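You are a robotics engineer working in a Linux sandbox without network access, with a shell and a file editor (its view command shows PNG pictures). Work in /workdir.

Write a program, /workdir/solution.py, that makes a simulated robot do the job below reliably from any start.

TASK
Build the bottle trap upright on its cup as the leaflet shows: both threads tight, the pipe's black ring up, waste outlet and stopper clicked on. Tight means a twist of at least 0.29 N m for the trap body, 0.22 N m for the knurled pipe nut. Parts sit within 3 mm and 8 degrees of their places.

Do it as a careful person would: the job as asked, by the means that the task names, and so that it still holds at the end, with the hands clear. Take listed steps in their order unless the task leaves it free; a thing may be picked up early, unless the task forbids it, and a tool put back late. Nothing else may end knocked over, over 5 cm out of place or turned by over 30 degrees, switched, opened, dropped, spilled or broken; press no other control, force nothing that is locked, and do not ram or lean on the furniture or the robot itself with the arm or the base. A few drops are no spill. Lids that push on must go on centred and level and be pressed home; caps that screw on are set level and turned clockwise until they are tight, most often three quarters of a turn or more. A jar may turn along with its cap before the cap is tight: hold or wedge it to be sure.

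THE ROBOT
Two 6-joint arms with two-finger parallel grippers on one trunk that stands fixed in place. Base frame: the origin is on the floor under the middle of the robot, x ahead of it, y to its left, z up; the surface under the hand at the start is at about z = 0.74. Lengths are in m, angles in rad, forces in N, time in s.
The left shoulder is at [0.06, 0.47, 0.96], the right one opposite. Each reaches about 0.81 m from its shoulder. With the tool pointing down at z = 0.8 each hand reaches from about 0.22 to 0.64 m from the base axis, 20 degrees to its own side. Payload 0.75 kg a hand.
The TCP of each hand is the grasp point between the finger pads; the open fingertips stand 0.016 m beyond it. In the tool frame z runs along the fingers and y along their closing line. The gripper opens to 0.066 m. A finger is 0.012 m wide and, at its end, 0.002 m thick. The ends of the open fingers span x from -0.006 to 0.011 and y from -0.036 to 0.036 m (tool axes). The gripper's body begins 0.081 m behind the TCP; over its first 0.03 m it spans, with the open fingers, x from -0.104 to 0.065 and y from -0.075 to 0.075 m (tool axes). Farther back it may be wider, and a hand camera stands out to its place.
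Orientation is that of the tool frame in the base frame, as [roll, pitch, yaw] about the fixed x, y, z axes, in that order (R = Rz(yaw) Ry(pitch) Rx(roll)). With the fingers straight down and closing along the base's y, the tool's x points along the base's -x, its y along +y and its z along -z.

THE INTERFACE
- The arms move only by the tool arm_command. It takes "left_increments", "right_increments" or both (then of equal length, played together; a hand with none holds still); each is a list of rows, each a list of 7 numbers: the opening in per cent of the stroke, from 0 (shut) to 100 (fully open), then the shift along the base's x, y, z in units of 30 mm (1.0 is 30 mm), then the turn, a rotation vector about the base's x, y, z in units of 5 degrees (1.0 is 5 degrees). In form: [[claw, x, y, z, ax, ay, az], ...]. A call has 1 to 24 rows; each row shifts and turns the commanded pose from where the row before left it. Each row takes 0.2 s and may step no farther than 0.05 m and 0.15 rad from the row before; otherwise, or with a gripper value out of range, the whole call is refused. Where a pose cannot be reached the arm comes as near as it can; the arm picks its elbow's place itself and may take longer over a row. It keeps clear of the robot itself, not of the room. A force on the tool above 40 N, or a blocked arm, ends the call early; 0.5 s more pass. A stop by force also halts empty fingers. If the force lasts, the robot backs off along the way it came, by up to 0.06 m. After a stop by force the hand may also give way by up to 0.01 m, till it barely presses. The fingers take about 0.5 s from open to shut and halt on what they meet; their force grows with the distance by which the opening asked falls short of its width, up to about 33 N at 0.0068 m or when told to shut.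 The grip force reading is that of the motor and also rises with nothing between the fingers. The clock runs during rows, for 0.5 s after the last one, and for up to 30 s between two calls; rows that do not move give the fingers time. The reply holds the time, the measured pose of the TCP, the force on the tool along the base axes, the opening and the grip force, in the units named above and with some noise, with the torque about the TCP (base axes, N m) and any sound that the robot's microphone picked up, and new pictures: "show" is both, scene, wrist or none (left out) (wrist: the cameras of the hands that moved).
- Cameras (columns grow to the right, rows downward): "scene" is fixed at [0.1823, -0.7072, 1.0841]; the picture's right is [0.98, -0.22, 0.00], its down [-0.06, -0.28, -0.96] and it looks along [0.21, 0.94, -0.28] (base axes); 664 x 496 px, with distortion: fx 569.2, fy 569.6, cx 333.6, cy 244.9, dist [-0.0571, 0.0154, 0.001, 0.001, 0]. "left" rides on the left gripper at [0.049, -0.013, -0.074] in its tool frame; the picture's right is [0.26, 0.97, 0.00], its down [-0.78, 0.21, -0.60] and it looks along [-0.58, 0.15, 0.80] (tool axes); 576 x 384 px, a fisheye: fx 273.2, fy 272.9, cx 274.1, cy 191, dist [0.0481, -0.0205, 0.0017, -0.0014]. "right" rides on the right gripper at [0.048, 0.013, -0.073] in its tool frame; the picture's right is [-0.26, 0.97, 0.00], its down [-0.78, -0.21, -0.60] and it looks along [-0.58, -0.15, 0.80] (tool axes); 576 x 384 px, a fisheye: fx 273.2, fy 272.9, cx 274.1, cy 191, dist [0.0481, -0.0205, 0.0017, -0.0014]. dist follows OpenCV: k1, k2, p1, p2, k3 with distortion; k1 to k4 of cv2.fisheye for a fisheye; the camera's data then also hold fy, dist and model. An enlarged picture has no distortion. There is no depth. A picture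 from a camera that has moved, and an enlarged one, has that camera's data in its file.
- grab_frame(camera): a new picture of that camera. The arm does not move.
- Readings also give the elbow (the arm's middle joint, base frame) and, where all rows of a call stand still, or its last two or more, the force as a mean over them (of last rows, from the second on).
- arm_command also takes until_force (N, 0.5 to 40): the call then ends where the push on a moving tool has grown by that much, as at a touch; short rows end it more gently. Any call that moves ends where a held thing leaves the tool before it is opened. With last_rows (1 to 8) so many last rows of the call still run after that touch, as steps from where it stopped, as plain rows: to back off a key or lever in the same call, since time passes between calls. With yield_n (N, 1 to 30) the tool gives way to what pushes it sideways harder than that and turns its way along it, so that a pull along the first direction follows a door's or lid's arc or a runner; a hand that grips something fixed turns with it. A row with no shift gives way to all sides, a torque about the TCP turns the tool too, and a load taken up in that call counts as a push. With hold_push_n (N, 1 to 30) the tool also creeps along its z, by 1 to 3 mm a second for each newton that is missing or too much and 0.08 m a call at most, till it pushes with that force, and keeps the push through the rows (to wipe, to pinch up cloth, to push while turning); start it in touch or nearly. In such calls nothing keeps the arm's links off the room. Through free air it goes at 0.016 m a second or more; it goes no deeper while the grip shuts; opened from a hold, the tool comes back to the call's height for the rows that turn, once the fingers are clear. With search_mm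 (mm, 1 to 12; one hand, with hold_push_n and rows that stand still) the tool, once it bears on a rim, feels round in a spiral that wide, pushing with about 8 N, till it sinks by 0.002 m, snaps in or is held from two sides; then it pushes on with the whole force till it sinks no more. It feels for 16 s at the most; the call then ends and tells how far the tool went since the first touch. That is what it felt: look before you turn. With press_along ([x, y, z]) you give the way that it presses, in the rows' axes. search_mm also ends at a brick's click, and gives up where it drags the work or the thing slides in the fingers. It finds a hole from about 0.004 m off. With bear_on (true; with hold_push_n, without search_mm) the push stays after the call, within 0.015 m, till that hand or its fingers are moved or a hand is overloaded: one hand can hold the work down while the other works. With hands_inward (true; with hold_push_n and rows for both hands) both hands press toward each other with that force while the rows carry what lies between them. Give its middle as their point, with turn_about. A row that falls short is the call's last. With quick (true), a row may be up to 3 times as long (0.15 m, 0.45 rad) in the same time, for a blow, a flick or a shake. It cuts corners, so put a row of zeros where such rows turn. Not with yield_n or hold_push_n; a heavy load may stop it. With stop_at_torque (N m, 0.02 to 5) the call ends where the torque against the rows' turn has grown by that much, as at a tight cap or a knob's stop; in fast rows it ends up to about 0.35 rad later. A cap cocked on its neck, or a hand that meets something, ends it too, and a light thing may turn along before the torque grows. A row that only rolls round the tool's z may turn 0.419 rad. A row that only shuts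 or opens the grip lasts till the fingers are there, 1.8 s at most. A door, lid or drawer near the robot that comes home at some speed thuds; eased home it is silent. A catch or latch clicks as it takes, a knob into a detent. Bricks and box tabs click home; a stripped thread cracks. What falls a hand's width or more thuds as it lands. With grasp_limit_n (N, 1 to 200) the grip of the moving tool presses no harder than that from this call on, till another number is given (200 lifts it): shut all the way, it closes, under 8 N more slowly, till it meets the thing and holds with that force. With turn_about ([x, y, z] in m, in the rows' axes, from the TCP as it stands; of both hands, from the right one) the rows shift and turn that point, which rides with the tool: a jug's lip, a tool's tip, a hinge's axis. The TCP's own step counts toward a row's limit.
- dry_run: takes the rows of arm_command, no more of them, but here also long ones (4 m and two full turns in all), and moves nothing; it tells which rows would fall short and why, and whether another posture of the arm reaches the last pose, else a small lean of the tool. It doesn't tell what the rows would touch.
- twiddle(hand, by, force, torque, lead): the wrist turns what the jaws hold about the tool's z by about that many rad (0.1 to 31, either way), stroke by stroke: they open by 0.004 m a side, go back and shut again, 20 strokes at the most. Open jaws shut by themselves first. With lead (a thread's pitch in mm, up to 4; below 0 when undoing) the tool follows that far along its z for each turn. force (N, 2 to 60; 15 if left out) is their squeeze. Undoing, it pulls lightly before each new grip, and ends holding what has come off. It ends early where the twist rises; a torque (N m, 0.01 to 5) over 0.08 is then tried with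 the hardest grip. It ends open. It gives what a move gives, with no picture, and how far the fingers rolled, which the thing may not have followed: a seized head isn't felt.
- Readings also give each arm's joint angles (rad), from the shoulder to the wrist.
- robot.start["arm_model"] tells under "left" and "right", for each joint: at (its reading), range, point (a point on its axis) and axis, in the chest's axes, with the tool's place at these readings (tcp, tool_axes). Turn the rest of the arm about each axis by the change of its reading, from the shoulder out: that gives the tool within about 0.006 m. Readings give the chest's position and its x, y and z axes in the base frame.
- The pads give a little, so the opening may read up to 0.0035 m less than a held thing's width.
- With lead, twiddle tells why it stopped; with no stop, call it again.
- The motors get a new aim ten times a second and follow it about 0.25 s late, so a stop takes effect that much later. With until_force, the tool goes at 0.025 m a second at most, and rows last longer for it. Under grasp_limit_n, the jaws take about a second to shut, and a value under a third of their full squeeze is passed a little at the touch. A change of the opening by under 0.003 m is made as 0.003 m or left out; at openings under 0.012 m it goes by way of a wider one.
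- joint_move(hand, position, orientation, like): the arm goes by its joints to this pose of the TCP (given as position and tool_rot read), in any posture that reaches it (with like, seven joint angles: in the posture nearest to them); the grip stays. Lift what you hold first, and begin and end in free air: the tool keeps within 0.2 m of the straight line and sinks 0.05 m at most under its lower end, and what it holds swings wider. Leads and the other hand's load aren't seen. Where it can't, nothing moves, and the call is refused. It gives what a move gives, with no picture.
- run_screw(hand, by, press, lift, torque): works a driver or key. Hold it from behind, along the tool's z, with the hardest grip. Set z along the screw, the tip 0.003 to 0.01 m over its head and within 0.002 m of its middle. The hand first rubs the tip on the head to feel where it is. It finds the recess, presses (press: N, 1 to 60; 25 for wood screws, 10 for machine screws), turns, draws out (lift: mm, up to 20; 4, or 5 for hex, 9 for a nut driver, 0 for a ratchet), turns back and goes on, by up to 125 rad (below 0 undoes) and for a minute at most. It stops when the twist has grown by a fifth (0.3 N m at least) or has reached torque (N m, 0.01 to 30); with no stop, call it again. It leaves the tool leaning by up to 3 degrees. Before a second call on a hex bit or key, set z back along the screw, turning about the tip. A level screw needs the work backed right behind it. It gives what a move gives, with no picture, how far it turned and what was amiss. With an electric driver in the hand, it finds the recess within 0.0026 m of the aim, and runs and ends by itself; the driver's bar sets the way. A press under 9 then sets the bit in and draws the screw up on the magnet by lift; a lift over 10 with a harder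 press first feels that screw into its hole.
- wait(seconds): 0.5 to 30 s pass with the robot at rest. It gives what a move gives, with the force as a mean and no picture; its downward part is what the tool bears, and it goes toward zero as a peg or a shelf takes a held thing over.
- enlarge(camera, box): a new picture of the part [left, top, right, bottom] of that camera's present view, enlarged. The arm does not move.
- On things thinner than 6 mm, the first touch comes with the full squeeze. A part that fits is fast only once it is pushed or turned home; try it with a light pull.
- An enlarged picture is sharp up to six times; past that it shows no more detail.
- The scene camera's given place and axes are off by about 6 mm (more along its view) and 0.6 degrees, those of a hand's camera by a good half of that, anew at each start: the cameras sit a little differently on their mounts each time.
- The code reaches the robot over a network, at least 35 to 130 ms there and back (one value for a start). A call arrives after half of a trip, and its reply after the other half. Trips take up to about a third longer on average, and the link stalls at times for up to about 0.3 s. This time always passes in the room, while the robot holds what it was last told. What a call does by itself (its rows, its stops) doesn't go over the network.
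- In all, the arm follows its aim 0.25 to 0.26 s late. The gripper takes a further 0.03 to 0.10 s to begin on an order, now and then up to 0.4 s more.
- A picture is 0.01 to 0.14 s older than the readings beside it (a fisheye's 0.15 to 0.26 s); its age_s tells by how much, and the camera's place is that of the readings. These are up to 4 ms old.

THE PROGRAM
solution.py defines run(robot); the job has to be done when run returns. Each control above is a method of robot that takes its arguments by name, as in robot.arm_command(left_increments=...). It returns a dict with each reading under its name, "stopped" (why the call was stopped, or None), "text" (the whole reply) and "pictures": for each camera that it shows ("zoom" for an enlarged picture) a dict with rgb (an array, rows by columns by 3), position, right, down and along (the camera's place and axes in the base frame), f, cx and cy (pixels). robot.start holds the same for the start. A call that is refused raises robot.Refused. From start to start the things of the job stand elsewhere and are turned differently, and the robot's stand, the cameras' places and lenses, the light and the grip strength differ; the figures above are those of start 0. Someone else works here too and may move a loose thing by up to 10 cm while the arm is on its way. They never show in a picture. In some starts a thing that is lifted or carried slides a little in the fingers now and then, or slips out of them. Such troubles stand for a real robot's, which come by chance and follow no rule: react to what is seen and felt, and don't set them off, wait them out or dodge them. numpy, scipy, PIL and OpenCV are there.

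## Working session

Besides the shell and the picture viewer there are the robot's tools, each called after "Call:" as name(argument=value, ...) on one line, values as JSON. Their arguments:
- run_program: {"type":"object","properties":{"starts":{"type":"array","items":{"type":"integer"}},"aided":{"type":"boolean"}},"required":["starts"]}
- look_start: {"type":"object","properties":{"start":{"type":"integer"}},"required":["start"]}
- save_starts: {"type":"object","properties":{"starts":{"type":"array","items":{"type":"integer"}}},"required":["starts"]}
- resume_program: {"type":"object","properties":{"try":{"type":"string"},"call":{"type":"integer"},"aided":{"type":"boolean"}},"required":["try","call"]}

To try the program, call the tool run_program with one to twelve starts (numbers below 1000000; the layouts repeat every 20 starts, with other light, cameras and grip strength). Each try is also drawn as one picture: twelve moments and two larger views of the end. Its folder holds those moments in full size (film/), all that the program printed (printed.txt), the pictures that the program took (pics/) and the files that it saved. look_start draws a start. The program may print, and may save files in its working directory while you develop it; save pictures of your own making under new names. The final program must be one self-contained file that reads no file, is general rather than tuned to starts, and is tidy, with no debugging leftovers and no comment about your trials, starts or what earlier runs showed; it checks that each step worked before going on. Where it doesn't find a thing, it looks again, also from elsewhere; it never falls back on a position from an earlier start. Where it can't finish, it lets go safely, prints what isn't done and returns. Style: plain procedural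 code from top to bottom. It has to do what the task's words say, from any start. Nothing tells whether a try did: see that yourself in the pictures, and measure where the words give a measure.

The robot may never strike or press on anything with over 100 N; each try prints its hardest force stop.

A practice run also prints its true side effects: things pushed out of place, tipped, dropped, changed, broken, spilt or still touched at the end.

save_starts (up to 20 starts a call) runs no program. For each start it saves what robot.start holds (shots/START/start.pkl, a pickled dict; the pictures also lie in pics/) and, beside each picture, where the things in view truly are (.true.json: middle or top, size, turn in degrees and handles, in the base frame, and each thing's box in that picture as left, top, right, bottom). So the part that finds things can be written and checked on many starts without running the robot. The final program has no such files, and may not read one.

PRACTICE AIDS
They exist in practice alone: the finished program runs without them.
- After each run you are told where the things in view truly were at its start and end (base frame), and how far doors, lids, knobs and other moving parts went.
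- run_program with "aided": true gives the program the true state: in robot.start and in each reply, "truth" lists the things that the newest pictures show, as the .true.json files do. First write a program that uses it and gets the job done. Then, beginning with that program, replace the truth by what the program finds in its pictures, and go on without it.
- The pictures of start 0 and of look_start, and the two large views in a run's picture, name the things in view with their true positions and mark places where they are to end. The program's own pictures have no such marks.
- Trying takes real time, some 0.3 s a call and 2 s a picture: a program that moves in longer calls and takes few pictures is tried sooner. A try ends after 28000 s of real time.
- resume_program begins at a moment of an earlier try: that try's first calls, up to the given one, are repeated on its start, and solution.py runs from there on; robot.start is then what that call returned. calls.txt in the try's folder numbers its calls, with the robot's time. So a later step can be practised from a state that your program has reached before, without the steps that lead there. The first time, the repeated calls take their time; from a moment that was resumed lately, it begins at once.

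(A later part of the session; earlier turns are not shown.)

```bash
cd /workdir; cat dev/p1_geo.py; cat dev/p4_mot.py
```

```text
import itertools
import math
from collections import Counter

import cv2
import numpy as np
from scipy.spatial import ConvexHull
from scipy.spatial.distance import cdist
from scipy.spatial.transform import Rotation

UP = np.array([0.0, 0.0, 1.0])
HANDS = ("left", "right")
TABLE = 0.74
TRAY_FLOOR = 0.745
TRAY_RIM = 0.751
TRUNK_EDGE = np.array([0.176, 0.835])
WIDE = 0.066
TCP = np.zeros(3)
STIFFNESS = np.array([43.0, 265.0, 227.0, 10.4, 37.0, 10.4])
SAG = np.array([0.0, 16.5, 10.5, 0.0, 0.0, 0.0]) / 1000
FRICTION = np.array([2.5, 12.6, 7.5, 3.6, 4.3, 1.5]) / 1000
SCATTER = np.array([0.00055] * 3 + [0.0022] * 3)

state = {}
arms = {}
things = {}
sightings = []
missing = {}
fallen = set()
attempts = Counter()


def call(name, **arguments):
    reply = getattr(state["robot"], name)(**arguments)
    if "left_position" in reply:
        state["reading"] = reply
    if "snap" in str(reply.get("heard")):
        state["snapped"] = True
    return reply


def reading(hand, name):
    return state["reading"][hand + "_" + name]


def set_up_arm(hand):
    start = state["robot"].start
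    model, chest, picture = start["arm_model"][hand], np.array(start["chest position"]), start["pictures"][hand]
    axes = np.delete(model["axis"], 2, 0)
    tool = Rotation.from_euler("xyz", start[hand + "_tool_rot"]).as_matrix()
    arms[hand] = {
        "home": np.delete(model["at"], 2), "range": np.delete(model["range"], 2, 0),
        "points": np.delete(model["point"], 2, 0) + chest, "axes": axes / np.linalg.norm(axes, axis=1)[:, None],
        "tcp": model["tcp"] + chest, "tool": nearest_rotation(np.transpose(model["tool_axes"])),
        "spin": np.sign(axes[5] @ model["tool_axes"][2]), "offset": np.zeros(6), "shift": np.zeros(3),
        "lag": np.r_[SAG, FRICTION], "doubt": np.diag([3e-3] * 6 + [1e-3] * 6) ** 2, "opening": WIDE, "held": None, "rows": 0,
        "lens": {"size": picture["rgb"].shape[1::-1], **{key: picture[key] for key in ("model", "dist", "f", "fy", "cx", "cy")}},
        "eye": tool.T @ (np.array(picture["position"]) - start[hand + "_position"]),
        "eye_axes": nearest_rotation(tool.T @ np.transpose([picture["right"], picture["down"], picture["along"]])),
    }


def forward(hand, q):
    """Tool position, tool axes and Jacobian as the robot reckons them at these joint angles."""
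    arm = arms[hand]
    rotation, shift, axes, points = np.eye(3), np.zeros(3), [], []
    for point, axis, step in zip(arm["points"], arm["axes"], turn(arm["axes"] * (q - arm["home"])[:, None])):
        axes.append(rotation @ axis)
        points.append(rotation @ point + shift)
        shift = shift + rotation @ (point - step @ point)
        rotation = rotation @ step
    tcp = rotation @ arm["tcp"] + shift
    return tcp, rotation @ arm["tool"], np.vstack([np.cross(axes, tcp - np.array(points)).T, np.transpose(axes)])


def joints(hand):
    """The joint readings, sharpened by the reading of the tool's pose."""
    q = np.delete(reading(hand, "joint angles"), 2)
    tcp, tool, jacobian = forward(hand, q)
    error = np.r_[reading(hand, "position") - tcp, turn_between(tool, Rotation.from_euler("xyz", reading(hand, "tool_rot")).as_matrix())]
    weighted = jacobian.T * [16, 16, 16, 1, 1, 1]
    return q + np.linalg.solve(weighted @ jacobian + np.eye(6), weighted @ error)


def pose(hand, q=None, point=TCP):
    """Where a point of the tool truly is, the tool's true axes, and the Jacobian of that point."""
    tcp, tool, jacobian = forward(hand, (joints(hand) if q is None else q) + arms[hand]["offset"])
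    jacobian[:3] += np.cross(jacobian[3:].T, tool @ point).T
    return tcp + arms[hand]["shift"] + tool @ point, tool, jacobian


def solve(hand, q, point, axis, goal, goal_axis=UP):
    """Joint angles that bring a point and an axis of the tool to their goals, the wrist's roll kept."""
    q = np.array(q, float)
    for _ in range(30):
        at, tool, jacobian = pose(hand, q, point)
        a = np.vstack([jacobian[:3, :5], 0.3 * np.cross(jacobian[3:, :5].T, tool @ axis).T])
        step = np.linalg.solve(a.T @ a + 1e-4 * np.eye(5), a.T @ np.r_[goal - at, 0.3 * (goal_axis - tool @ axis)])
        q[:5] += step * min(1, 0.4 / (np.abs(step).max() + 1e-12))
        q[2] = max(q[2], 0.2)
        if np.abs(step).max() < 3e-5:
            break
    return q


def lag_terms(hand, q, way):
    lever = np.ones(6)
    lever[1] = -forward(hand, q)[2][2, 1] / 0.45
    return np.hstack([np.diag(lever), np.diag(-way * lever)])


def command_for(hand, q, way=np.zeros(6)):
    """The command under which the joints, moving this way, come to rest at q."""
    return q - lag_terms(hand, q, way) @ arms[hand]["lag"]


def anchor(hand):
    """Make the commanded pose known, which drifts over many rows, by a joint move to where the arm is."""
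    q = command_for(hand, joints(hand))
    tcp, tool, _ = forward(hand, q)
    try:
        call("joint_move", hand=hand, position=tcp.tolist(), orientation=Rotation.from_matrix(tool).as_euler("xyz").tolist(), like=np.insert(q, 2, 0).tolist())
        arms[hand].update(command=q, rows=0)
    except state["robot"].Refused:
        arms[hand].update(command=q, rows=math.inf)


def play(hand, commands):
    """Send commanded joint angles as rows of tool increments."""
    arm = arms[hand]
    claw = float(np.clip(arm["opening"] / WIDE * 100, 0, 100))
    rows, reached = [], []
    last = arm["command"]
    before = forward(hand, last)
    for command in commands:
        goal = forward(hand, command)
        count = int(max(np.linalg.norm(goal[0] - before[0]) / 0.04, np.linalg.norm(turn_between(before[1], goal[1])) / 0.14)) + 1
        for k in range(1, count + 1):
            reached.append(last + (command - last) * k / count)
            after = forward(hand, reached[-1])
            rows.append([claw, *((after[0] - before[0]) / 0.03).tolist(), *(np.degrees(turn_between(before[1], after[1])) / 5).tolist()])
            before = after
        last = command
    arm["rows"] += len(rows)
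    for first in range(0, len(rows), 24):
        reply = call("arm_command", **{hand + "_increments": rows[first:first + 24]}, show="none")
        arm["command"] = reached[min(first + 24, len(rows)) - 1]
        if reply["stopped"]:
            arm["command"] = joints(hand)
            raise RuntimeError(f"the {hand} arm was stopped: {reply['stopped']}")
        if "out of reach" in reply["text"]:
            anchor(hand)
            raise RuntimeError(f"the {hand} arm cannot reach its goal")


def follow(hand, path, learn=True):
    """Lead the joints along a path, commanding each ahead by its sag and friction, and learn these from where they land."""
    arm, begin, commands = arms[hand], joints(hand), []
    mark, way = begin, np.zeros(6)
    for q, ahead in zip(path, path[1:] + path[-1:]):
        moving = np.abs(ahead - mark) > 0.001
        mark, way = np.where(moving, q, mark), np.where(moving, np.sign(ahead - mark), way)
        commands.append(command_for(hand, q, way))
    play(hand, commands + commands[-1:])
    now = joints(hand)
    if learn and np.linalg.norm(pose(hand, now)[0] - pose(hand, path[-1])[0]) > 0.016:
        anchor(hand)
        raise RuntimeError(f"the {hand} hand is blocked")
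    moved = (way != 0) & (np.abs(now - begin) > 0.001)
    if learn and moved.any():
        jacobian = forward(hand, now)[2] / SCATTER[:, None]
        scatter = np.linalg.inv(jacobian.T @ jacobian + np.eye(6) / 0.03 ** 2)
        travel = np.abs(now - begin)[:5].max()
        arm["doubt"][:6, :6] += scatter * (0.05 + 4 * travel) + np.eye(6) * (0.006 * travel) ** 2
        arm["doubt"][6:, 6:] += np.eye(6) * (0.002 * travel) ** 2
        terms = lag_terms(hand, now, way)[moved]
        gain = arm["doubt"] @ terms.T @ np.linalg.inv(terms @ arm["doubt"] @ terms.T + scatter[moved][:, moved] + np.eye(moved.sum()) * 0.0007 ** 2)
        arm["lag"] += gain @ np.clip(now - path[-1], -0.02, 0.02)[moved]
        arm["doubt"] -= gain @ terms @ arm["doubt"]


def upright(tilt):
    """The vertical in tool axes when the fingers point outward by this angle."""
    return np.array([-math.sin(tilt), 0, -math.cos(tilt)])


def plan(hand, q, point, axis, goal, roll=None, speed=0.03):
    """Joint angles along a straight way of a point of the tool, starting and ending gently."""
    at, tool, _ = pose(hand, q, point)
    swing = Rotation.align_vectors([UP], [tool @ axis])[0].as_rotvec()
    first_roll = q[5]
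    spin = 0 if roll is None else roll * arms[hand]["spin"] - arms[hand]["offset"][5] - q[5]
    count = int(1.5 * max(np.linalg.norm(goal - at) / speed, np.linalg.norm(swing) / 0.1, abs(spin) / 0.13)) + 2
    path = []
    for share in np.arange(1, count + 1) / count:
        share = share * share * (3 - 2 * share)
        q = solve(hand, np.r_[q[:5], first_roll + share * spin], point, axis, at + share * (goal - at), turn(share * swing) @ tool @ axis)
        path.append(q)
    if np.linalg.norm(pose(hand, q, point)[0] - goal) > 0.02:
        raise RuntimeError(f"the {hand} arm cannot reach its goal")
    return path


def move(hand, point, axis, goal, roll=None, speed=0.03, learn=True):
    """Bring a point of the tool straight to its goal, with an axis of the tool upright."""
    follow(hand, plan(hand, joints(hand), point, axis, goal, roll, speed), learn)


def settle(hand, point, axis, goal, within=0.0012, within_height=0.0015, tries=3):
    """Correct the place of a point of the tool until it is near enough."""
    misses = []
    while True:
        error = goal - pose(hand, None, point)[0]
        misses.append(np.linalg.norm(error))
        if len(misses) > 2 and min(misses[-2:]) > 0.004:
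            raise RuntimeError(f"the {hand} hand is blocked")
        if (math.hypot(*error[:2]) < within and abs(error[2]) < within_height) or (len(misses) > tries and misses[-1] < 0.003) or len(misses) > tries + 2:
            return
        move(hand, point, axis, goal, speed=0.008)


def retreat(hand, distance):
    at, tool, _ = pose(hand)
    move(hand, TCP, tool.T @ UP, at - tool[:, 2] * distance, speed=0.02)


def withdraw(hand):
    """Draw a hand back along its fingers, or up where it cannot go that way."""
    try:
        retreat(hand, 0.05)
    except RuntimeError:
        at, tool, _ = pose(hand)
        move(hand, TCP, tool.T @ UP, at + UP * 0.05, speed=0.02)


def set_grip(hand, opening):
    arms[hand]["opening"] = opening
    play(hand, [command_for(hand, joints(hand))] * 5)


def pushing(hand, q, force):
    """The command under which the tool, resting on something at q, presses straight down with this force."""
    at, tool, jacobian = pose(hand, q)
    down = solve(hand, q, TCP, tool.T @ UP, at - UP * 0.01) - q
    return command_for(hand, q, np.where(np.abs(down) > 0.003, np.sign(down), 0)) - force * jacobian[2] / STIFFNESS


def rolled(hand, command, angle):
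    return command + np.r_[np.zeros(5), arms[hand]["spin"] * angle]


def other(hand):
    return HANDS[1 - HANDS.index(hand)]


def reach(hand, at):
    return np.linalg.norm(at[..., :2] - arms[hand]["points"][0, :2], axis=-1)


def outward(hand, at):
    return unit(np.r_[(at - arms[hand]["points"][0])[:2], 0])


def pitched(out, tilt):
    """The axes of a tool whose fingers point down and, by this angle, along a level direction."""
    return np.transpose([-out * math.cos(tilt) - UP * math.sin(tilt), np.cross(UP, out), out * math.sin(tilt) - UP * math.cos(tilt)])


def leaning(hand, at, tilt):
    return pitched(outward(hand, at), tilt)


def bare_hand(gap):
    """Points spread over a hand whose fingers are this far apart, in tool axes."""
    fingers = np.vstack([FINGER, (FINGER[:-4] + FINGER[4:]) / 2]) + [0, gap / 2, 0]
    return np.vstack([HAND_BODY, fingers, fingers * [1, -1, 1]])


def hand_points(hand):
    """Points spread over a hand and what it holds, in tool axes."""
    points, held = [bare_hand(reading(hand, "finger_gap"))], arms[hand]["held"]
    for name, base, axis in solids(held) if held else ():
        e1, e2 = across(axis, UP)
        radius, height = EXTENTS[name]
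        points.append([base + z * axis + radius * (math.cos(angle) * e1 + math.sin(angle) * e2) for z in np.linspace(0, height, 4) for angle in np.arange(8) * math.pi / 4])
    return np.vstack(points)


def clearance(points, obstacles):
    """How far these points keep from the robot's trunk and from some things."""
    gaps = [np.linalg.norm(np.maximum(points[:, ::2] - TRUNK_EDGE, 0), axis=1).min()]
    for name, base, axis in (solid for thing in obstacles for solid in solids(thing)):
        radius, height = EXTENTS[name]
        along = (points - base) @ axis
        sideways = np.linalg.norm(points - base - along[:, None] * axis, axis=1)
        gaps.append(np.hypot(np.maximum(sideways - radius, 0), np.maximum(np.abs(along - height / 2) - height / 2, 0)).min())
    return min(gaps)


def path_clearance(hand, path):
    """For each pose of a path, how far a hand keeps from the trunk, the table and the things, and how far from the other hand."""
    at, tool, _ = pose(other(hand))
    theirs, own = at + hand_points(other(hand)) @ tool.T, hand_points(hand)
    gaps = []
    for q in path:
        at, tool, _ = pose(hand, q)
        points = at + own @ tool.T
        gaps.append((min(clearance(points, things.values()), points[:, 2].min() - TABLE + 0.005), cdist(points, theirs).min()))
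    return np.array(gaps)


def clearest(hand, ways):
    """Follow the first of some paths that is clear, or else the clearest; an idle hand that is in the way makes room."""
    tried = []
    for path in ways:
        gaps = path_clearance(hand, path).min(1)
        tried.append((gaps.min(), path[1:]))
        if gaps.min() > min(0.02, 0.8 * gaps[0], 0.8 * gaps[-1]):
            break
    if not tried:
        raise RuntimeError(f"the {hand} arm cannot reach its goal")
    path = max(tried, key=lambda way: way[0])[1]
    if path_clearance(hand, path)[:, 1].min() < 0.015 and reading(other(hand), "grasp_force") < 5 and not is_parked(other(hand)):
        retreat(other(hand), 0.08)
        follow(other(hand), plan(other(hand), joints(other(hand)), TCP, upright(0.2), PARKING[other(hand)], 0.0))
    follow(hand, path)


def straight_ways(hand, point, axis, goal, roll):
    """The straight path to a goal, then ever higher ones, as far as they leave the forearm unrolled."""
    q = joints(hand)
    at, tool, _ = pose(hand, q, point)
    for rise in (None, 0.0, 0.015, 0.03, 0.06, 0.1, 0.15):
        path = [q]
        try:
            if rise is not None:
                top = max(at[2], goal[2]) + rise
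                path += plan(hand, q, point, tool.T @ UP, np.r_[at[:2], top])
                path += plan(hand, path[-1], point, axis, np.r_[goal[:2], top], roll)
            path += plan(hand, path[-1], point, axis, goal, roll)
        except RuntimeError:
            return
        if np.abs(path)[:, 3].max() < 0.4:
            yield path


def posture(hand, point, goal, tool, near=None):
    """Joint angles, near given ones or with the plainest wrist, that put a point of the tool at a goal with these tool axes; None if there are none."""
    arm, found = arms[hand], []
    for q in [np.r_[joints(hand)[0], 0.3, 1.5, 0, pitch, 0] for pitch in (1.0, -0.5)] if near is None else [near]:
        q = solve(hand, q, TCP, UP, goal - tool @ point, tool[:, 2])
        q[5] += arm["spin"] * turn_between(pose(hand, q)[1], tool) @ tool[:, 2]
        q[5] = (q[5] + math.pi) % (2 * math.pi) - math.pi if near is None else q[5]
        at, axes, _ = pose(hand, q, point)
        margin = np.minimum(q - arm["range"][:, 0], arm["range"][:, 1] - q).min()
        if np.linalg.norm(at - goal) < 0.002 and np.linalg.norm(turn_between(axes, tool)) < 0.02 and margin > (0.2 if near is None else 0.04):
            found.append(q)
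    return min(found, key=lambda q: abs(q[3]), default=None)


def sweep(stops, step):
    """A path of joint angles through some stops, resting gently at each."""
    path = stops[:1]
    for first, last in zip(stops, stops[1:]):
        shares = np.linspace(0, 1, int(1.5 * (np.abs(last - first) * [1, 1, 1, 0.5, 0.5, 0.4]).max() / step) + 3)[1:]
        path += [first + share * share * (3 - 2 * share) * (last - first) for share in shares]
    return path


def raised(hand, q, height):
    """A posture with its tool lifted to this height, if it is lower and can be."""
    at, tool, _ = pose(hand, q)
    return posture(hand, TCP, np.r_[at[:2], height], tool, q) if at[2] < height else None


def joint_ways(hand, goal):
    """The direct path of the joints to a posture, then ever higher ones."""
    q = joints(hand)
    for top in (0, 0.1, 0.15, 0.2, 0.26, 0.32):
        stops = [q, raised(hand, q, TABLE + top), raised(hand, goal, TABLE + top), goal]
        yield sweep([stop for stop in stops if stop is not None], 0.05)


def swing(hand, goal):
    """Take a hand to any posture by its joints, over whatever stands in the way."""
    clearest(hand, joint_ways(hand, goal))


def travel(hand, point, axis, goal, roll=0.0):
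    """Like move, but over whatever stands in the straight way."""
    arm = arms[hand]
    if arm["rows"] > 80 and not arm["held"]:
        anchor(hand)
    end = solve(hand, np.r_[joints(hand)[0], 0.3, 1.5, 0, 0.8, roll * arm["spin"] - arm["offset"][5]], point, axis, goal)
    plain = abs(end[3]) < 0.4 and np.linalg.norm(pose(hand, end, point)[0] - goal) < 0.02
    clearest(hand, itertools.chain(straight_ways(hand, point, axis, goal, roll), joint_ways(hand, end) if plain else ()))


def glide(hand, point, goal, tool, learn=True):
    """Bring a point of the tool slowly to a goal nearby, with these tool axes."""
    q = posture(hand, point, goal, tool, joints(hand))
    if q is None:
        raise RuntimeError(f"the {hand} arm cannot reach its goal")
    follow(hand, sweep([joints(hand), q], 0.02)[1:], learn)


def is_parked(hand):
    return np.linalg.norm(pose(hand)[0] - PARKING[hand]) < 0.02


def park(hand):
    arms[hand]["opening"] = WIDE
    if not is_parked(hand):
        travel(hand, TCP, upright(0.2), PARKING[hand])
```

```bash
cd /workdir; cat dev/p5_see.py; cat dev/mk.sh; cat dev/ed.py; cat dev/dbg.py
```

```text
def placed(thing, origin, axes):
    """A thing given in a frame, in the frame in which that one has this origin and these axes."""
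    spout = thing.get("spout")
    return {**thing, "base": origin + axes @ thing["base"], "axis": axes @ thing["axis"], "spout": None if spout is None else axes @ spout}


def in_tool(hand, thing):
    at, tool, _ = pose(hand)
    return placed(thing, -tool.T @ at, tool.T)


def in_room(hand, thing):
    return placed(thing, *pose(hand)[:2])


def standing(name, base):
    return {"parts": {name: 0.0}, "base": base, "axis": UP}


def hand_view(hand, picture, q=None):
    """A hand's picture with the true place of its camera and of the fingers that may hide something in it."""
    fingers = []
    for owner in (other(hand), hand):
        at, tool, _ = pose(owner, q if owner == hand else None)
        fingers += [(at + side * tool[:, 1] * reading(owner, "finger_gap") / 2, tool * [1, side, 1]) for side in (-1, 1)]
    return make_view(picture, at + tool @ arms[hand]["eye"], tool @ arms[hand]["eye_axes"], fingers)


def look_at(hand, centre, radius):
    """An enlarged view of a ball in the room from a hand's camera."""
    at, tool, _ = pose(hand)
    lens = {**arms[hand]["lens"], "at": at + tool @ arms[hand]["eye"], "axes": tool @ arms[hand]["eye_axes"]}
    half = int(np.clip(lens["f"] * math.atan(radius / np.linalg.norm(centre - lens["at"])), 40, 150))
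    u, v = np.clip(project(lens, centre), half, np.array(lens["size"]) - half).astype(int).tolist()
    return hand_view(hand, call("enlarge", camera=hand, box=[u - half, v - half, u + half, v + half])["pictures"]["zoom"])


def look(hand, thing, margin):
    return look_at(hand, middle_of(thing), math.hypot(height_of(thing) / 2, 0.028) + margin)


def calibrate_mount(hand):
    picture = call("enlarge", camera=hand, box=[140, 60, 420, 340])["pictures"]["zoom"]
    eye, match = find_mount(picture, arms[hand]["eye"], arms[hand]["eye_axes"], reading(hand, "finger_gap"))
    if match > 0.7:
        arms[hand]["eye"] = eye
    return match > 0.7


def calibrate_joints():
    """Fit the offsets of the joint readings so that all sightings of standing parts agree, upright and at their heights."""
    marks = sorted({sighting["mark"] for sighting in sightings})
    spread = np.array(([0.03, 0.015, 0.015, 0.05, 0.04, 0.05] + [0.004, 0.004, 0.002]) * 2)
    places = np.zeros((len(marks), 2))
    for round_ in range(4):
        rows = [np.eye(18, 18 + 2 * len(marks)) / spread[:, None]]
        errors = [-np.concatenate([arms[hand][key] for hand in HANDS for key in ("offset", "shift")]) / spread]
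        for sighting in sightings:
            at, tool, jacobian = pose(sighting["hand"], sighting["q"], sighting["point"])
            axis, first, mark = tool @ sighting["axis"], 9 * HANDS.index(sighting["hand"]), marks.index(sighting["mark"])
            row = np.zeros((5, 18 + 2 * len(marks)))
            row[:3, first:first + 9] = np.hstack([jacobian[:3], np.eye(3)])
            row[3:, first:first + 6] = np.cross(jacobian[3:].T, axis).T[:2]
            row[:2, 18 + 2 * mark:20 + 2 * mark] = -np.eye(2)
            error = (np.r_[places[mark], sighting["height"], 0, 0] - np.r_[at, axis[:2]]) / sighting["spread"]
            weight = 1 / np.sqrt(1 + (error / 2.5) ** 2) if round_ else np.ones(5)
            rows.append(row * (weight / sighting["spread"])[:, None])
            errors.append(error * weight)
        step = np.linalg.lstsq(np.vstack(rows), np.concatenate(errors), rcond=None)[0]
        places += step[18:].reshape(-1, 2)
        for hand, part in zip(HANDS, (step[:9], step[9:18])):
            arms[hand]["offset"] += part[:6]
            arms[hand]["shift"] += part[6:]


def note(hand, name, found, same):
    """Keep the place of a thing, and learn the arms' offsets from it if it stands; same tells that it has not moved since it was last noted."""
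    local, height = in_tool(hand, found), height_of(found)
    point = local["base"] + height * local["axis"]
    distance = np.linalg.norm(point - arms[hand]["eye"])
    mark = things[name]["seen"]["mark"] if same and "seen" in things[name] else len(sightings)
    sighting = {
        "hand": hand, "q": joints(hand), "local": local, "point": point, "axis": local["axis"], "mark": mark, "height": FLOORS[name] + height,
        "spread": np.array([0.0003 + 0.005 * distance] * 2 + [(0.0006 if name == "cup" else 0.0015) + 0.008 * distance] + [0.005 if height > 0.03 else 0.01] * 2),
    }
    things[name] = {"parts": found["parts"], "seen": sighting}
    if name not in fallen and abs(found["base"][2] - FLOORS[name]) < 0.035:
        sightings.append(sighting)
        calibrate_joints()
    for key, thing in things.items():
        if "seen" in thing:
            now = placed(thing["seen"]["local"], *pose(thing["seen"]["hand"], thing["seen"]["q"])[:2])
            axis = now["axis"] if key in fallen and now["axis"][2] < 0.995 else UP
            thing.update(base=middle_of(now) - axis * height_of(now) / 2, axis=axis, spout=now["spout"])


def is_credible(found):
    """Whether a fit is good enough to be the thing itself; one that has no colour to tell it by must stand at the right height."""
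    name = name_of(found)
    if name not in fallen and name not in COLOURS and abs(found["base"][2] - FLOORS[name]) > 0.012:
        return False
    if len(found["parts"]) > 1:
        return found["match"] > 0.48
    if name in fallen:
        return found["match"] > 0.5 and found["all round"] > 0.54
    return found["match"] > {"body": 0.55, "nut": 0.52}.get(name, 0.65)


def recognise(hand, name, guess, span, lying=False):
    """A thing as a hand's camera sees it near a guess, or lying there in any pose; None if it is not there."""
    view, lean = look(hand, guess, span), 0.015 if len(guess["parts"]) > 1 and is_upright(guess) else 0.05
    neighbours = [thing for key, thing in things.items() if key != name and np.linalg.norm(thing["base"] - guess["base"]) < 0.12]
    if lying:
        fits = lying_fits(view, guess["parts"], middle_of(guess), neighbours)
    else:
        fits = [fit(view, guess, neighbours, span, min(span, 0.024), lean, 4 if len(guess["parts"]) > 1 else 26)]
    return max((found for found in fits if is_credible(found) and colour_fits(view, found, neighbours)), key=evidence, default=None)


def see(hand, name, span=0.012, still=0.01):
    """Look at a thing where it was last seen; gives how far off it is, or None if it is not there."""
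    guess = things[name]
    found = recognise(hand, name, guess, span)
    if found is None:
        return None
    off = np.linalg.norm(found["base"] - guess["base"])
    note(hand, name, found, off < still)
    return off


def overlook(hand, spot):
    """Take a hand to where its camera has a wide view round a spot on the table, and take a picture."""
    spot = np.r_[spot[:2], TABLE]
    back = max(np.clip(reach(hand, spot) - 0.25, -0.05, 0.17), reach(hand, spot) - 0.58)
    travel(hand, TCP, upright(math.atan((back + 0.065) / 0.34) - 0.27), spot - outward(hand, spot) * back + UP * 0.28)
    return call("grab_frame", camera=hand)["pictures"][hand]


def known_clouds(view, others):
    """Clouds of points that cover some things and the rims of the trays."""
    clouds = [part_edges(*solid, view["at"], 0.004)[0] for thing in others for solid in solids(thing)]
    for middle, axes in state.get("trays", ()):
        corners = middle + np.array([[1, 1], [1, -1], [-1, -1], [-1, 1]]) * TRAY_HALF @ axes
        for rim in np.linspace(corners, np.roll(corners, 1, 0), 8, axis=1):
            clouds += [rim[k:k + 2] for k in range(7)]
    return clouds


def search(hand, picture, name, parts, spot):
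    """Find a thing in a wide picture that a hand has just taken, and make sure of it by an enlarged one."""
    view, others, lying = hand_view(hand, picture), [thing for key, thing in things.items() if key != name], name in fallen
    if lying:
        guesses = candidates(view, lying_poses(parts, rest_tilts(parts)), spot, 0.2, 0.2, known_clouds(view, others))
        guesses = [guess for guess in guesses if any(reach(owner, middle_of(guess)) < REACH[owner] + 0.02 for owner in HANDS)]
    else:
        guesses = candidates(view, [{"parts": parts, "base": UP * FLOORS[name], "axis": UP}], spot, 0.28, 0.25)
    taken, tries = [middle_of(thing) - view["at"] for thing in others], 4 if lying else 3
    for guess in guesses:
        ray = middle_of(guess) - view["at"]
        if tries and all(np.linalg.norm(np.cross(unit(ray), known)) > 0.028 for known in taken):
            found = recognise(hand, name, guess, 0.035 if lying else 0.022, lying)
            if found is not None:
                note(hand, name, found, False)
                return True
            taken.append(ray)
            tries -= 1
    return False


def new_angle(key):
    """A small step aside, a different one for each search but the first, so that no search repeats the views of another."""
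    attempts[key] += 1
    return 0.04 * (attempts[key] > 1) * heading(2.4 * attempts[key] - 2.4)[:2]


def find_again(hand, thing):
    """Search for a thing that is not where it was, first round its last place; if it is not seen standing there, it may have fallen over."""
    name = name_of(thing)
    things.pop(name, None)
    missing[name] = thing
    eyes = [eye for eye in (hand, other(hand)) if not arms[eye]["held"]]
    for wide in (True, True) if name in fallen else (False, True, True):
        aside = new_angle(name)
        spots = thing["base"][:2] + aside + np.array([[0, 0], [-0.06, 0.08], [-0.06, -0.08], [0.08, 0]])
        places = [(eye, spot) for spot in spots for eye in [eye for eye in eyes if reach(eye, spot) < 0.75][:1]]
        places += [(eye, spot + aside) for eye in eyes for spot in SURVEY[eye] if wide]
        for eye, spot in places:
            if search(eye, overlook(eye, spot), name, thing["parts"], spot):
                del missing[name]
                return
        fallen.add(name)
    raise LookupError(f"the {name} is not to be found")


def survey():
    """Find all parts and both trays, and tie the two arms together by the cup; each new attempt looks from other places."""
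    things.clear()
    sightings.clear()
    aside, shots = new_angle("survey"), {}
    for hand in HANDS:
        names, shots[hand] = [name for name in GRIPS if GRIPS[name]["hand"] == hand], []
        for count, spot in enumerate(SURVEY[hand] + aside):
            if count >= 2 and all(name in things for name in names):
                break
            picture = overlook(hand, spot)
            shots[hand].append((picture, joints(hand)))
            for name in names:
                if name not in things and (name != "cup" or "body" in things):
                    search(hand, picture, name, {name: 0.0}, spot)
                elif name in things and name != "cup" and count == 1 and in_sight(hand_view(hand, picture), things[name]["base"] + 0.03 * np.eye(3), []).all():
                    see(hand, name, 0.02, 0.03)
        unseen = [name for name in names if name not in things]
        if unseen:
            fallen.update(unseen if attempts["survey"] > 1 else ())
            raise RuntimeError(f"the {unseen[0]} is not to be found")
    for hand in HANDS:
        overlook(hand, things["cup"]["base"])
    for hand in HANDS:
        if see(hand, "cup", 0.03, 0.05) is None:
            raise RuntimeError("the cup is not seen by both hands")
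    state["homes"] = {name: np.r_[thing["base"][:2], FLOORS[name]] for name, thing in things.items()}
    state["trays"] = [
        find_tray([hand_view(hand, *shot) for shot in shots[hand]], np.mean([things[name]["base"] for name in GRIPS if GRIPS[name]["hand"] == hand and name != "cup"], 0))
        for hand in HANDS
    ]
    return True
#!/bin/bash
# mk.sh [-r checkpoint.pkl] extra files...   (p1..p6 always first)
cd /workdir; R=""; if [ "$1" = "-r" ]; then R=$2; shift; shift; fi
cat dev/p1_geo.py dev/p2_shapes.py dev/p3_vis.py dev/p4_mot.py dev/p5_see.py dev/p6_job.py "$@" > solution.py
if [ -n "$R" ]; then echo "RESUME='$(base64 -w0 $R)'" >> solution.py; python3 -c "import pickle;print('resume at call',pickle.load(open('$R','rb'))['dev']['n'])"; fi
python3 -m py_compile solution.py
def sub(f,a,b,n=1):
    f='/workdir/dev/'+{'1':'p1_geo','2':'p2_shapes','3':'p3_vis','4':'p4_mot','5':'p5_see','6':'p6_job','d':'dbg'}.get(str(f),str(f))+'.py'
    s=open(f).read(); assert s.count(a)>=1,(f,a); assert n==0 or s.count(a)==n,(f,a,s.count(a)); open(f,'w').write(s.replace(a,b))
def redef(f,name,new):
    import re
    f='/workdir/dev/'+{'1':'p1_geo','2':'p2_shapes','3':'p3_vis','4':'p4_mot','5':'p5_see','6':'p6_job','d':'dbg'}.get(str(f),str(f))+'.py'
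    s=open(f).read(); a=s.index(f'\ndef {name}(')+1; m=re.search(r'\n\n\n(?=\S)',s[a:]); b=a+m.start()+1 if m else len(s)
    open(f,'w').write(s[:a]+new.strip('\n')+'\n'+s[b:] if new.strip() else s[:a].rstrip('\n')+'\n'+s[b:])

import pickle,copy,base64,time,traceback
np.set_printoptions(precision=1, suppress=True, linewidth=220)
TRUE={'cup':'trap cup','seal':'cup seal','washer':'pipe washer','body':'trap body','pipe':'inlet pipe','nut':'knurled pipe nut','outlet':'waste outlet','sieve':'hair sieve','stopper':'mushroom stopper'}
LOG=[]; FITS=[]; MOVES=[]; TRACE=[]; DEV={'n':0,'truth':{},'t0':time.time(),'depth':0}; _call=call; _fit=fit; _follow=follow
def log(*a): TRACE.append(f"{DEV['n']:4d} "+'  '*DEV['depth']+' '.join(str(x) for x in a))
def call(name, **kw):
    r=_call(name, **kw); DEV['n']+=1
    LOG.append(dict(n=DEV['n'],name=name,kw=kw,r={k:v for k,v in r.items() if k not in('pictures','text')},cmd={h:arms[h].get('command') for h in arms}))
    if r.get('truth'): DEV['truth'].update({t['name']:{**t,'n':DEV['n']} for t in r['truth']})
    if r['stopped']: log('STOP',r['stopped'])
    extra=[l for l in r['text'].split('\n') if l and not l.startswith(('left_','right_','t:','chest','left joints','right joints','stops so far')) and name not in('enlarge','grab_frame')]
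    if extra: log('TEXT',extra)
    return r
def true_base(n):
    t=DEV['truth'].get(TRUE[n])
    if t is None: return np.zeros(3)
    y=np.radians(t['yaw']); return np.array([*t['centre'][:2],t['foot_top_z'][0]])-heading(y)*0.0135*(n=='body')
def truth_of(n):
    t=DEV['truth'].get(TRUE[n]); return '' if t is None else f"[{n} {true_base(n)*1e3} yaw {t['yaw']} tilt {t['tilt']} @{t['n']}]"
def slim(t): return {k:v for k,v in t.items() if k!='seen'}
def fit(view,thing,others=(),*a,**kw):
    if a[-1:]==(0.15,): return _fit(view,thing,others,*a,**kw)
    t=_fit(view,thing,others,*a,**kw); v={k:w for k,w in view.items() if k not in('smooth','rgb')}
    v['rgb']=FITS[-1]['view']['rgb'] if FITS and FITS[-1]['n']==DEV['n'] else cv2.imencode('.jpg',view['rgb'],[1,93])[1].tobytes()
    FITS.append(dict(n=DEV['n'],view=v,guess=slim(thing),thing=slim(t),others=[slim(o) for o in others],a=a,kw=kw)); n=list(t['parts'])
    log(f"fit {n[0]}{'+'+n[-1] if len(n)>1 else ''} base {t['base']*1e3} moved {(t['base']-thing['base'])*1e3} axis {np.degrees(t['axis'][:2]) if t['axis'][2]>0.95 else 'T%.0f/%.0f'%(np.degrees(np.arccos(np.clip(t['axis'][2],-1,1))),np.degrees(np.arctan2(t['axis'][1],t['axis'][0])))} m {t['match']:.2f}"+('' if t.get('spout') is None else f" sp {np.degrees(np.arctan2(t['spout'][1],t['spout'][0])):.0f}/{DEV['truth'].get('trap body',{}).get('yaw')}"),truth_of(n[0]))
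    return t
def follow(hand,path,learn=True):
    b=joints(hand); lag=arms[hand]['lag'].copy(); c0=arms[hand]['command'].copy(); _follow(hand,path,learn); err=pose(hand)[0]-pose(hand,path[-1])[0]
    MOVES.append(dict(n=DEV['n'],hand=hand,begin=b,path=np.array(path),now=joints(hand),lag=lag,cmd0=c0,cmd=arms[hand]['command'].copy(),learn=learn,held=arms[hand].get('held') is not None,err=err))
    log(f"{hand} -> {pose(hand)[0]*1e3} rows {len(path)} err {err*1e3} q {np.degrees(joints(hand)).round()} F {reading(hand,'force')}")
def rep(h,tag=''):
    p,R,_=pose(h); log(f"{tag} {h} tcp={p*1e3} lag={((joints(h)-arms[h]['command'])*1e3).round(0)} F={reading(h,'force')} M={reading(h,'moment')} gap={reading(h,'finger_gap')} grip={reading(h,'grasp_force')}")
def brief(x):
    if isinstance(x,np.ndarray): return str(x*1e3) if x.size<=3 else 'array'
    if isinstance(x,dict): return '{'+'+'.join(x['parts'])+'}' if 'parts' in x else '{}'
    if isinstance(x,(tuple,list)): return '('+', '.join(brief(y) for y in x)+')'
    return f'{x:.4f}' if isinstance(x,float) else str(x)
def checkpoint(name):
    log('CHECKPOINT',name,DEV['n'])
    pickle.dump(dict(dev={**DEV,'depth':0},state={k:v for k,v in state.items() if k not in('robot','reading')},reading={k:v for k,v in state['reading'].items() if k!='pictures'},arms=arms,sightings=sightings,things=things,fallen=fallen),open(f"ck_{DEV['n']:04d}_{name}.pkl",'wb'))
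def traced(name,after=None,ck=False):
    if name not in globals(): return
    f=globals()[name]
    def g(*a,**k):
        if ck and DEV['depth']==0: checkpoint(name+'_'+'_'.join(x for x in a if isinstance(x,str)))
        log(f"> {name}{brief(a)} t={state.get('reading',{}).get('t')} real={time.time()-DEV['t0']:.0f}"); DEV['depth']+=1
        try: r=f(*a,**k)
        except Exception as e: log('EXC',repr(e), traceback.format_exc() if type(e) not in (RuntimeError,LookupError) else ''); raise
        finally: DEV['depth']-=1
        if r is not None: log(f'< {name}',brief(r))
        if after: after(*a)
        return r
    globals()[name]=g
def show_things(*a):
    for n,t in things.items(): log(f"   {n} {t['base']*1e3} err {(t['base']-true_base(n))*1e3}")
    for h in HANDS: log('   offsets',h,np.degrees(arms[h]['offset']),arms[h]['shift']*1e3)
def save():
    open('trace.txt','w').write('\n'.join(TRACE)+'\n')
    pickle.dump(dict(log=LOG,moves=MOVES,fits=FITS,arms=arms,sightings=sightings,things=things,trays=state.get('trays')),open('log.pkl','wb'))
def restore(robot):
    d=pickle.loads(base64.b64decode(RESUME)); state.update(d['state'],robot=robot,reading=d['reading']); arms.update(d['arms']); sightings[:]=d['sightings']; things.update(d['things']); fallen.update(d.get('fallen',())); DEV.update(d['dev'],t0=time.time())
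traced('survey',show_things,True)
for name in ('shift_trap','add','screw','press'): traced(name,None,True)
traced('park')
for name in ('find_again','search','choose_site','take','set_on','gauge','seated','tighten','grip_top','hold_cup','watch','inspect','best_angle','recover','calibrate_mount','find_trap','approach','put_down','twist','thread_left','run_down','aim_spout','free_roll','clear_hands','make_room','best_pinch','pinch','setting_pose','set_down','swing','find_askew','stroke_down','is_handy','withdraw'): traced(name)
_play=play
def play(h,cs):
    _play(h,cs)
    if len(cs)==4 and np.allclose(cs[0],cs[3]): rep(h,'step')
_set_grip=set_grip
def set_grip(h,o):
    _set_grip(h,o); rep(h,f'grip {o}')
_run=globals().get('run')
def run(robot):
    try: (main if 'main' in globals() else _run)(robot)
    except Exception as e: log(traceback.format_exc()); print('CRASH',repr(e)[:100])
    finally: save(); print('real',round(time.time()-DEV['t0']))
```

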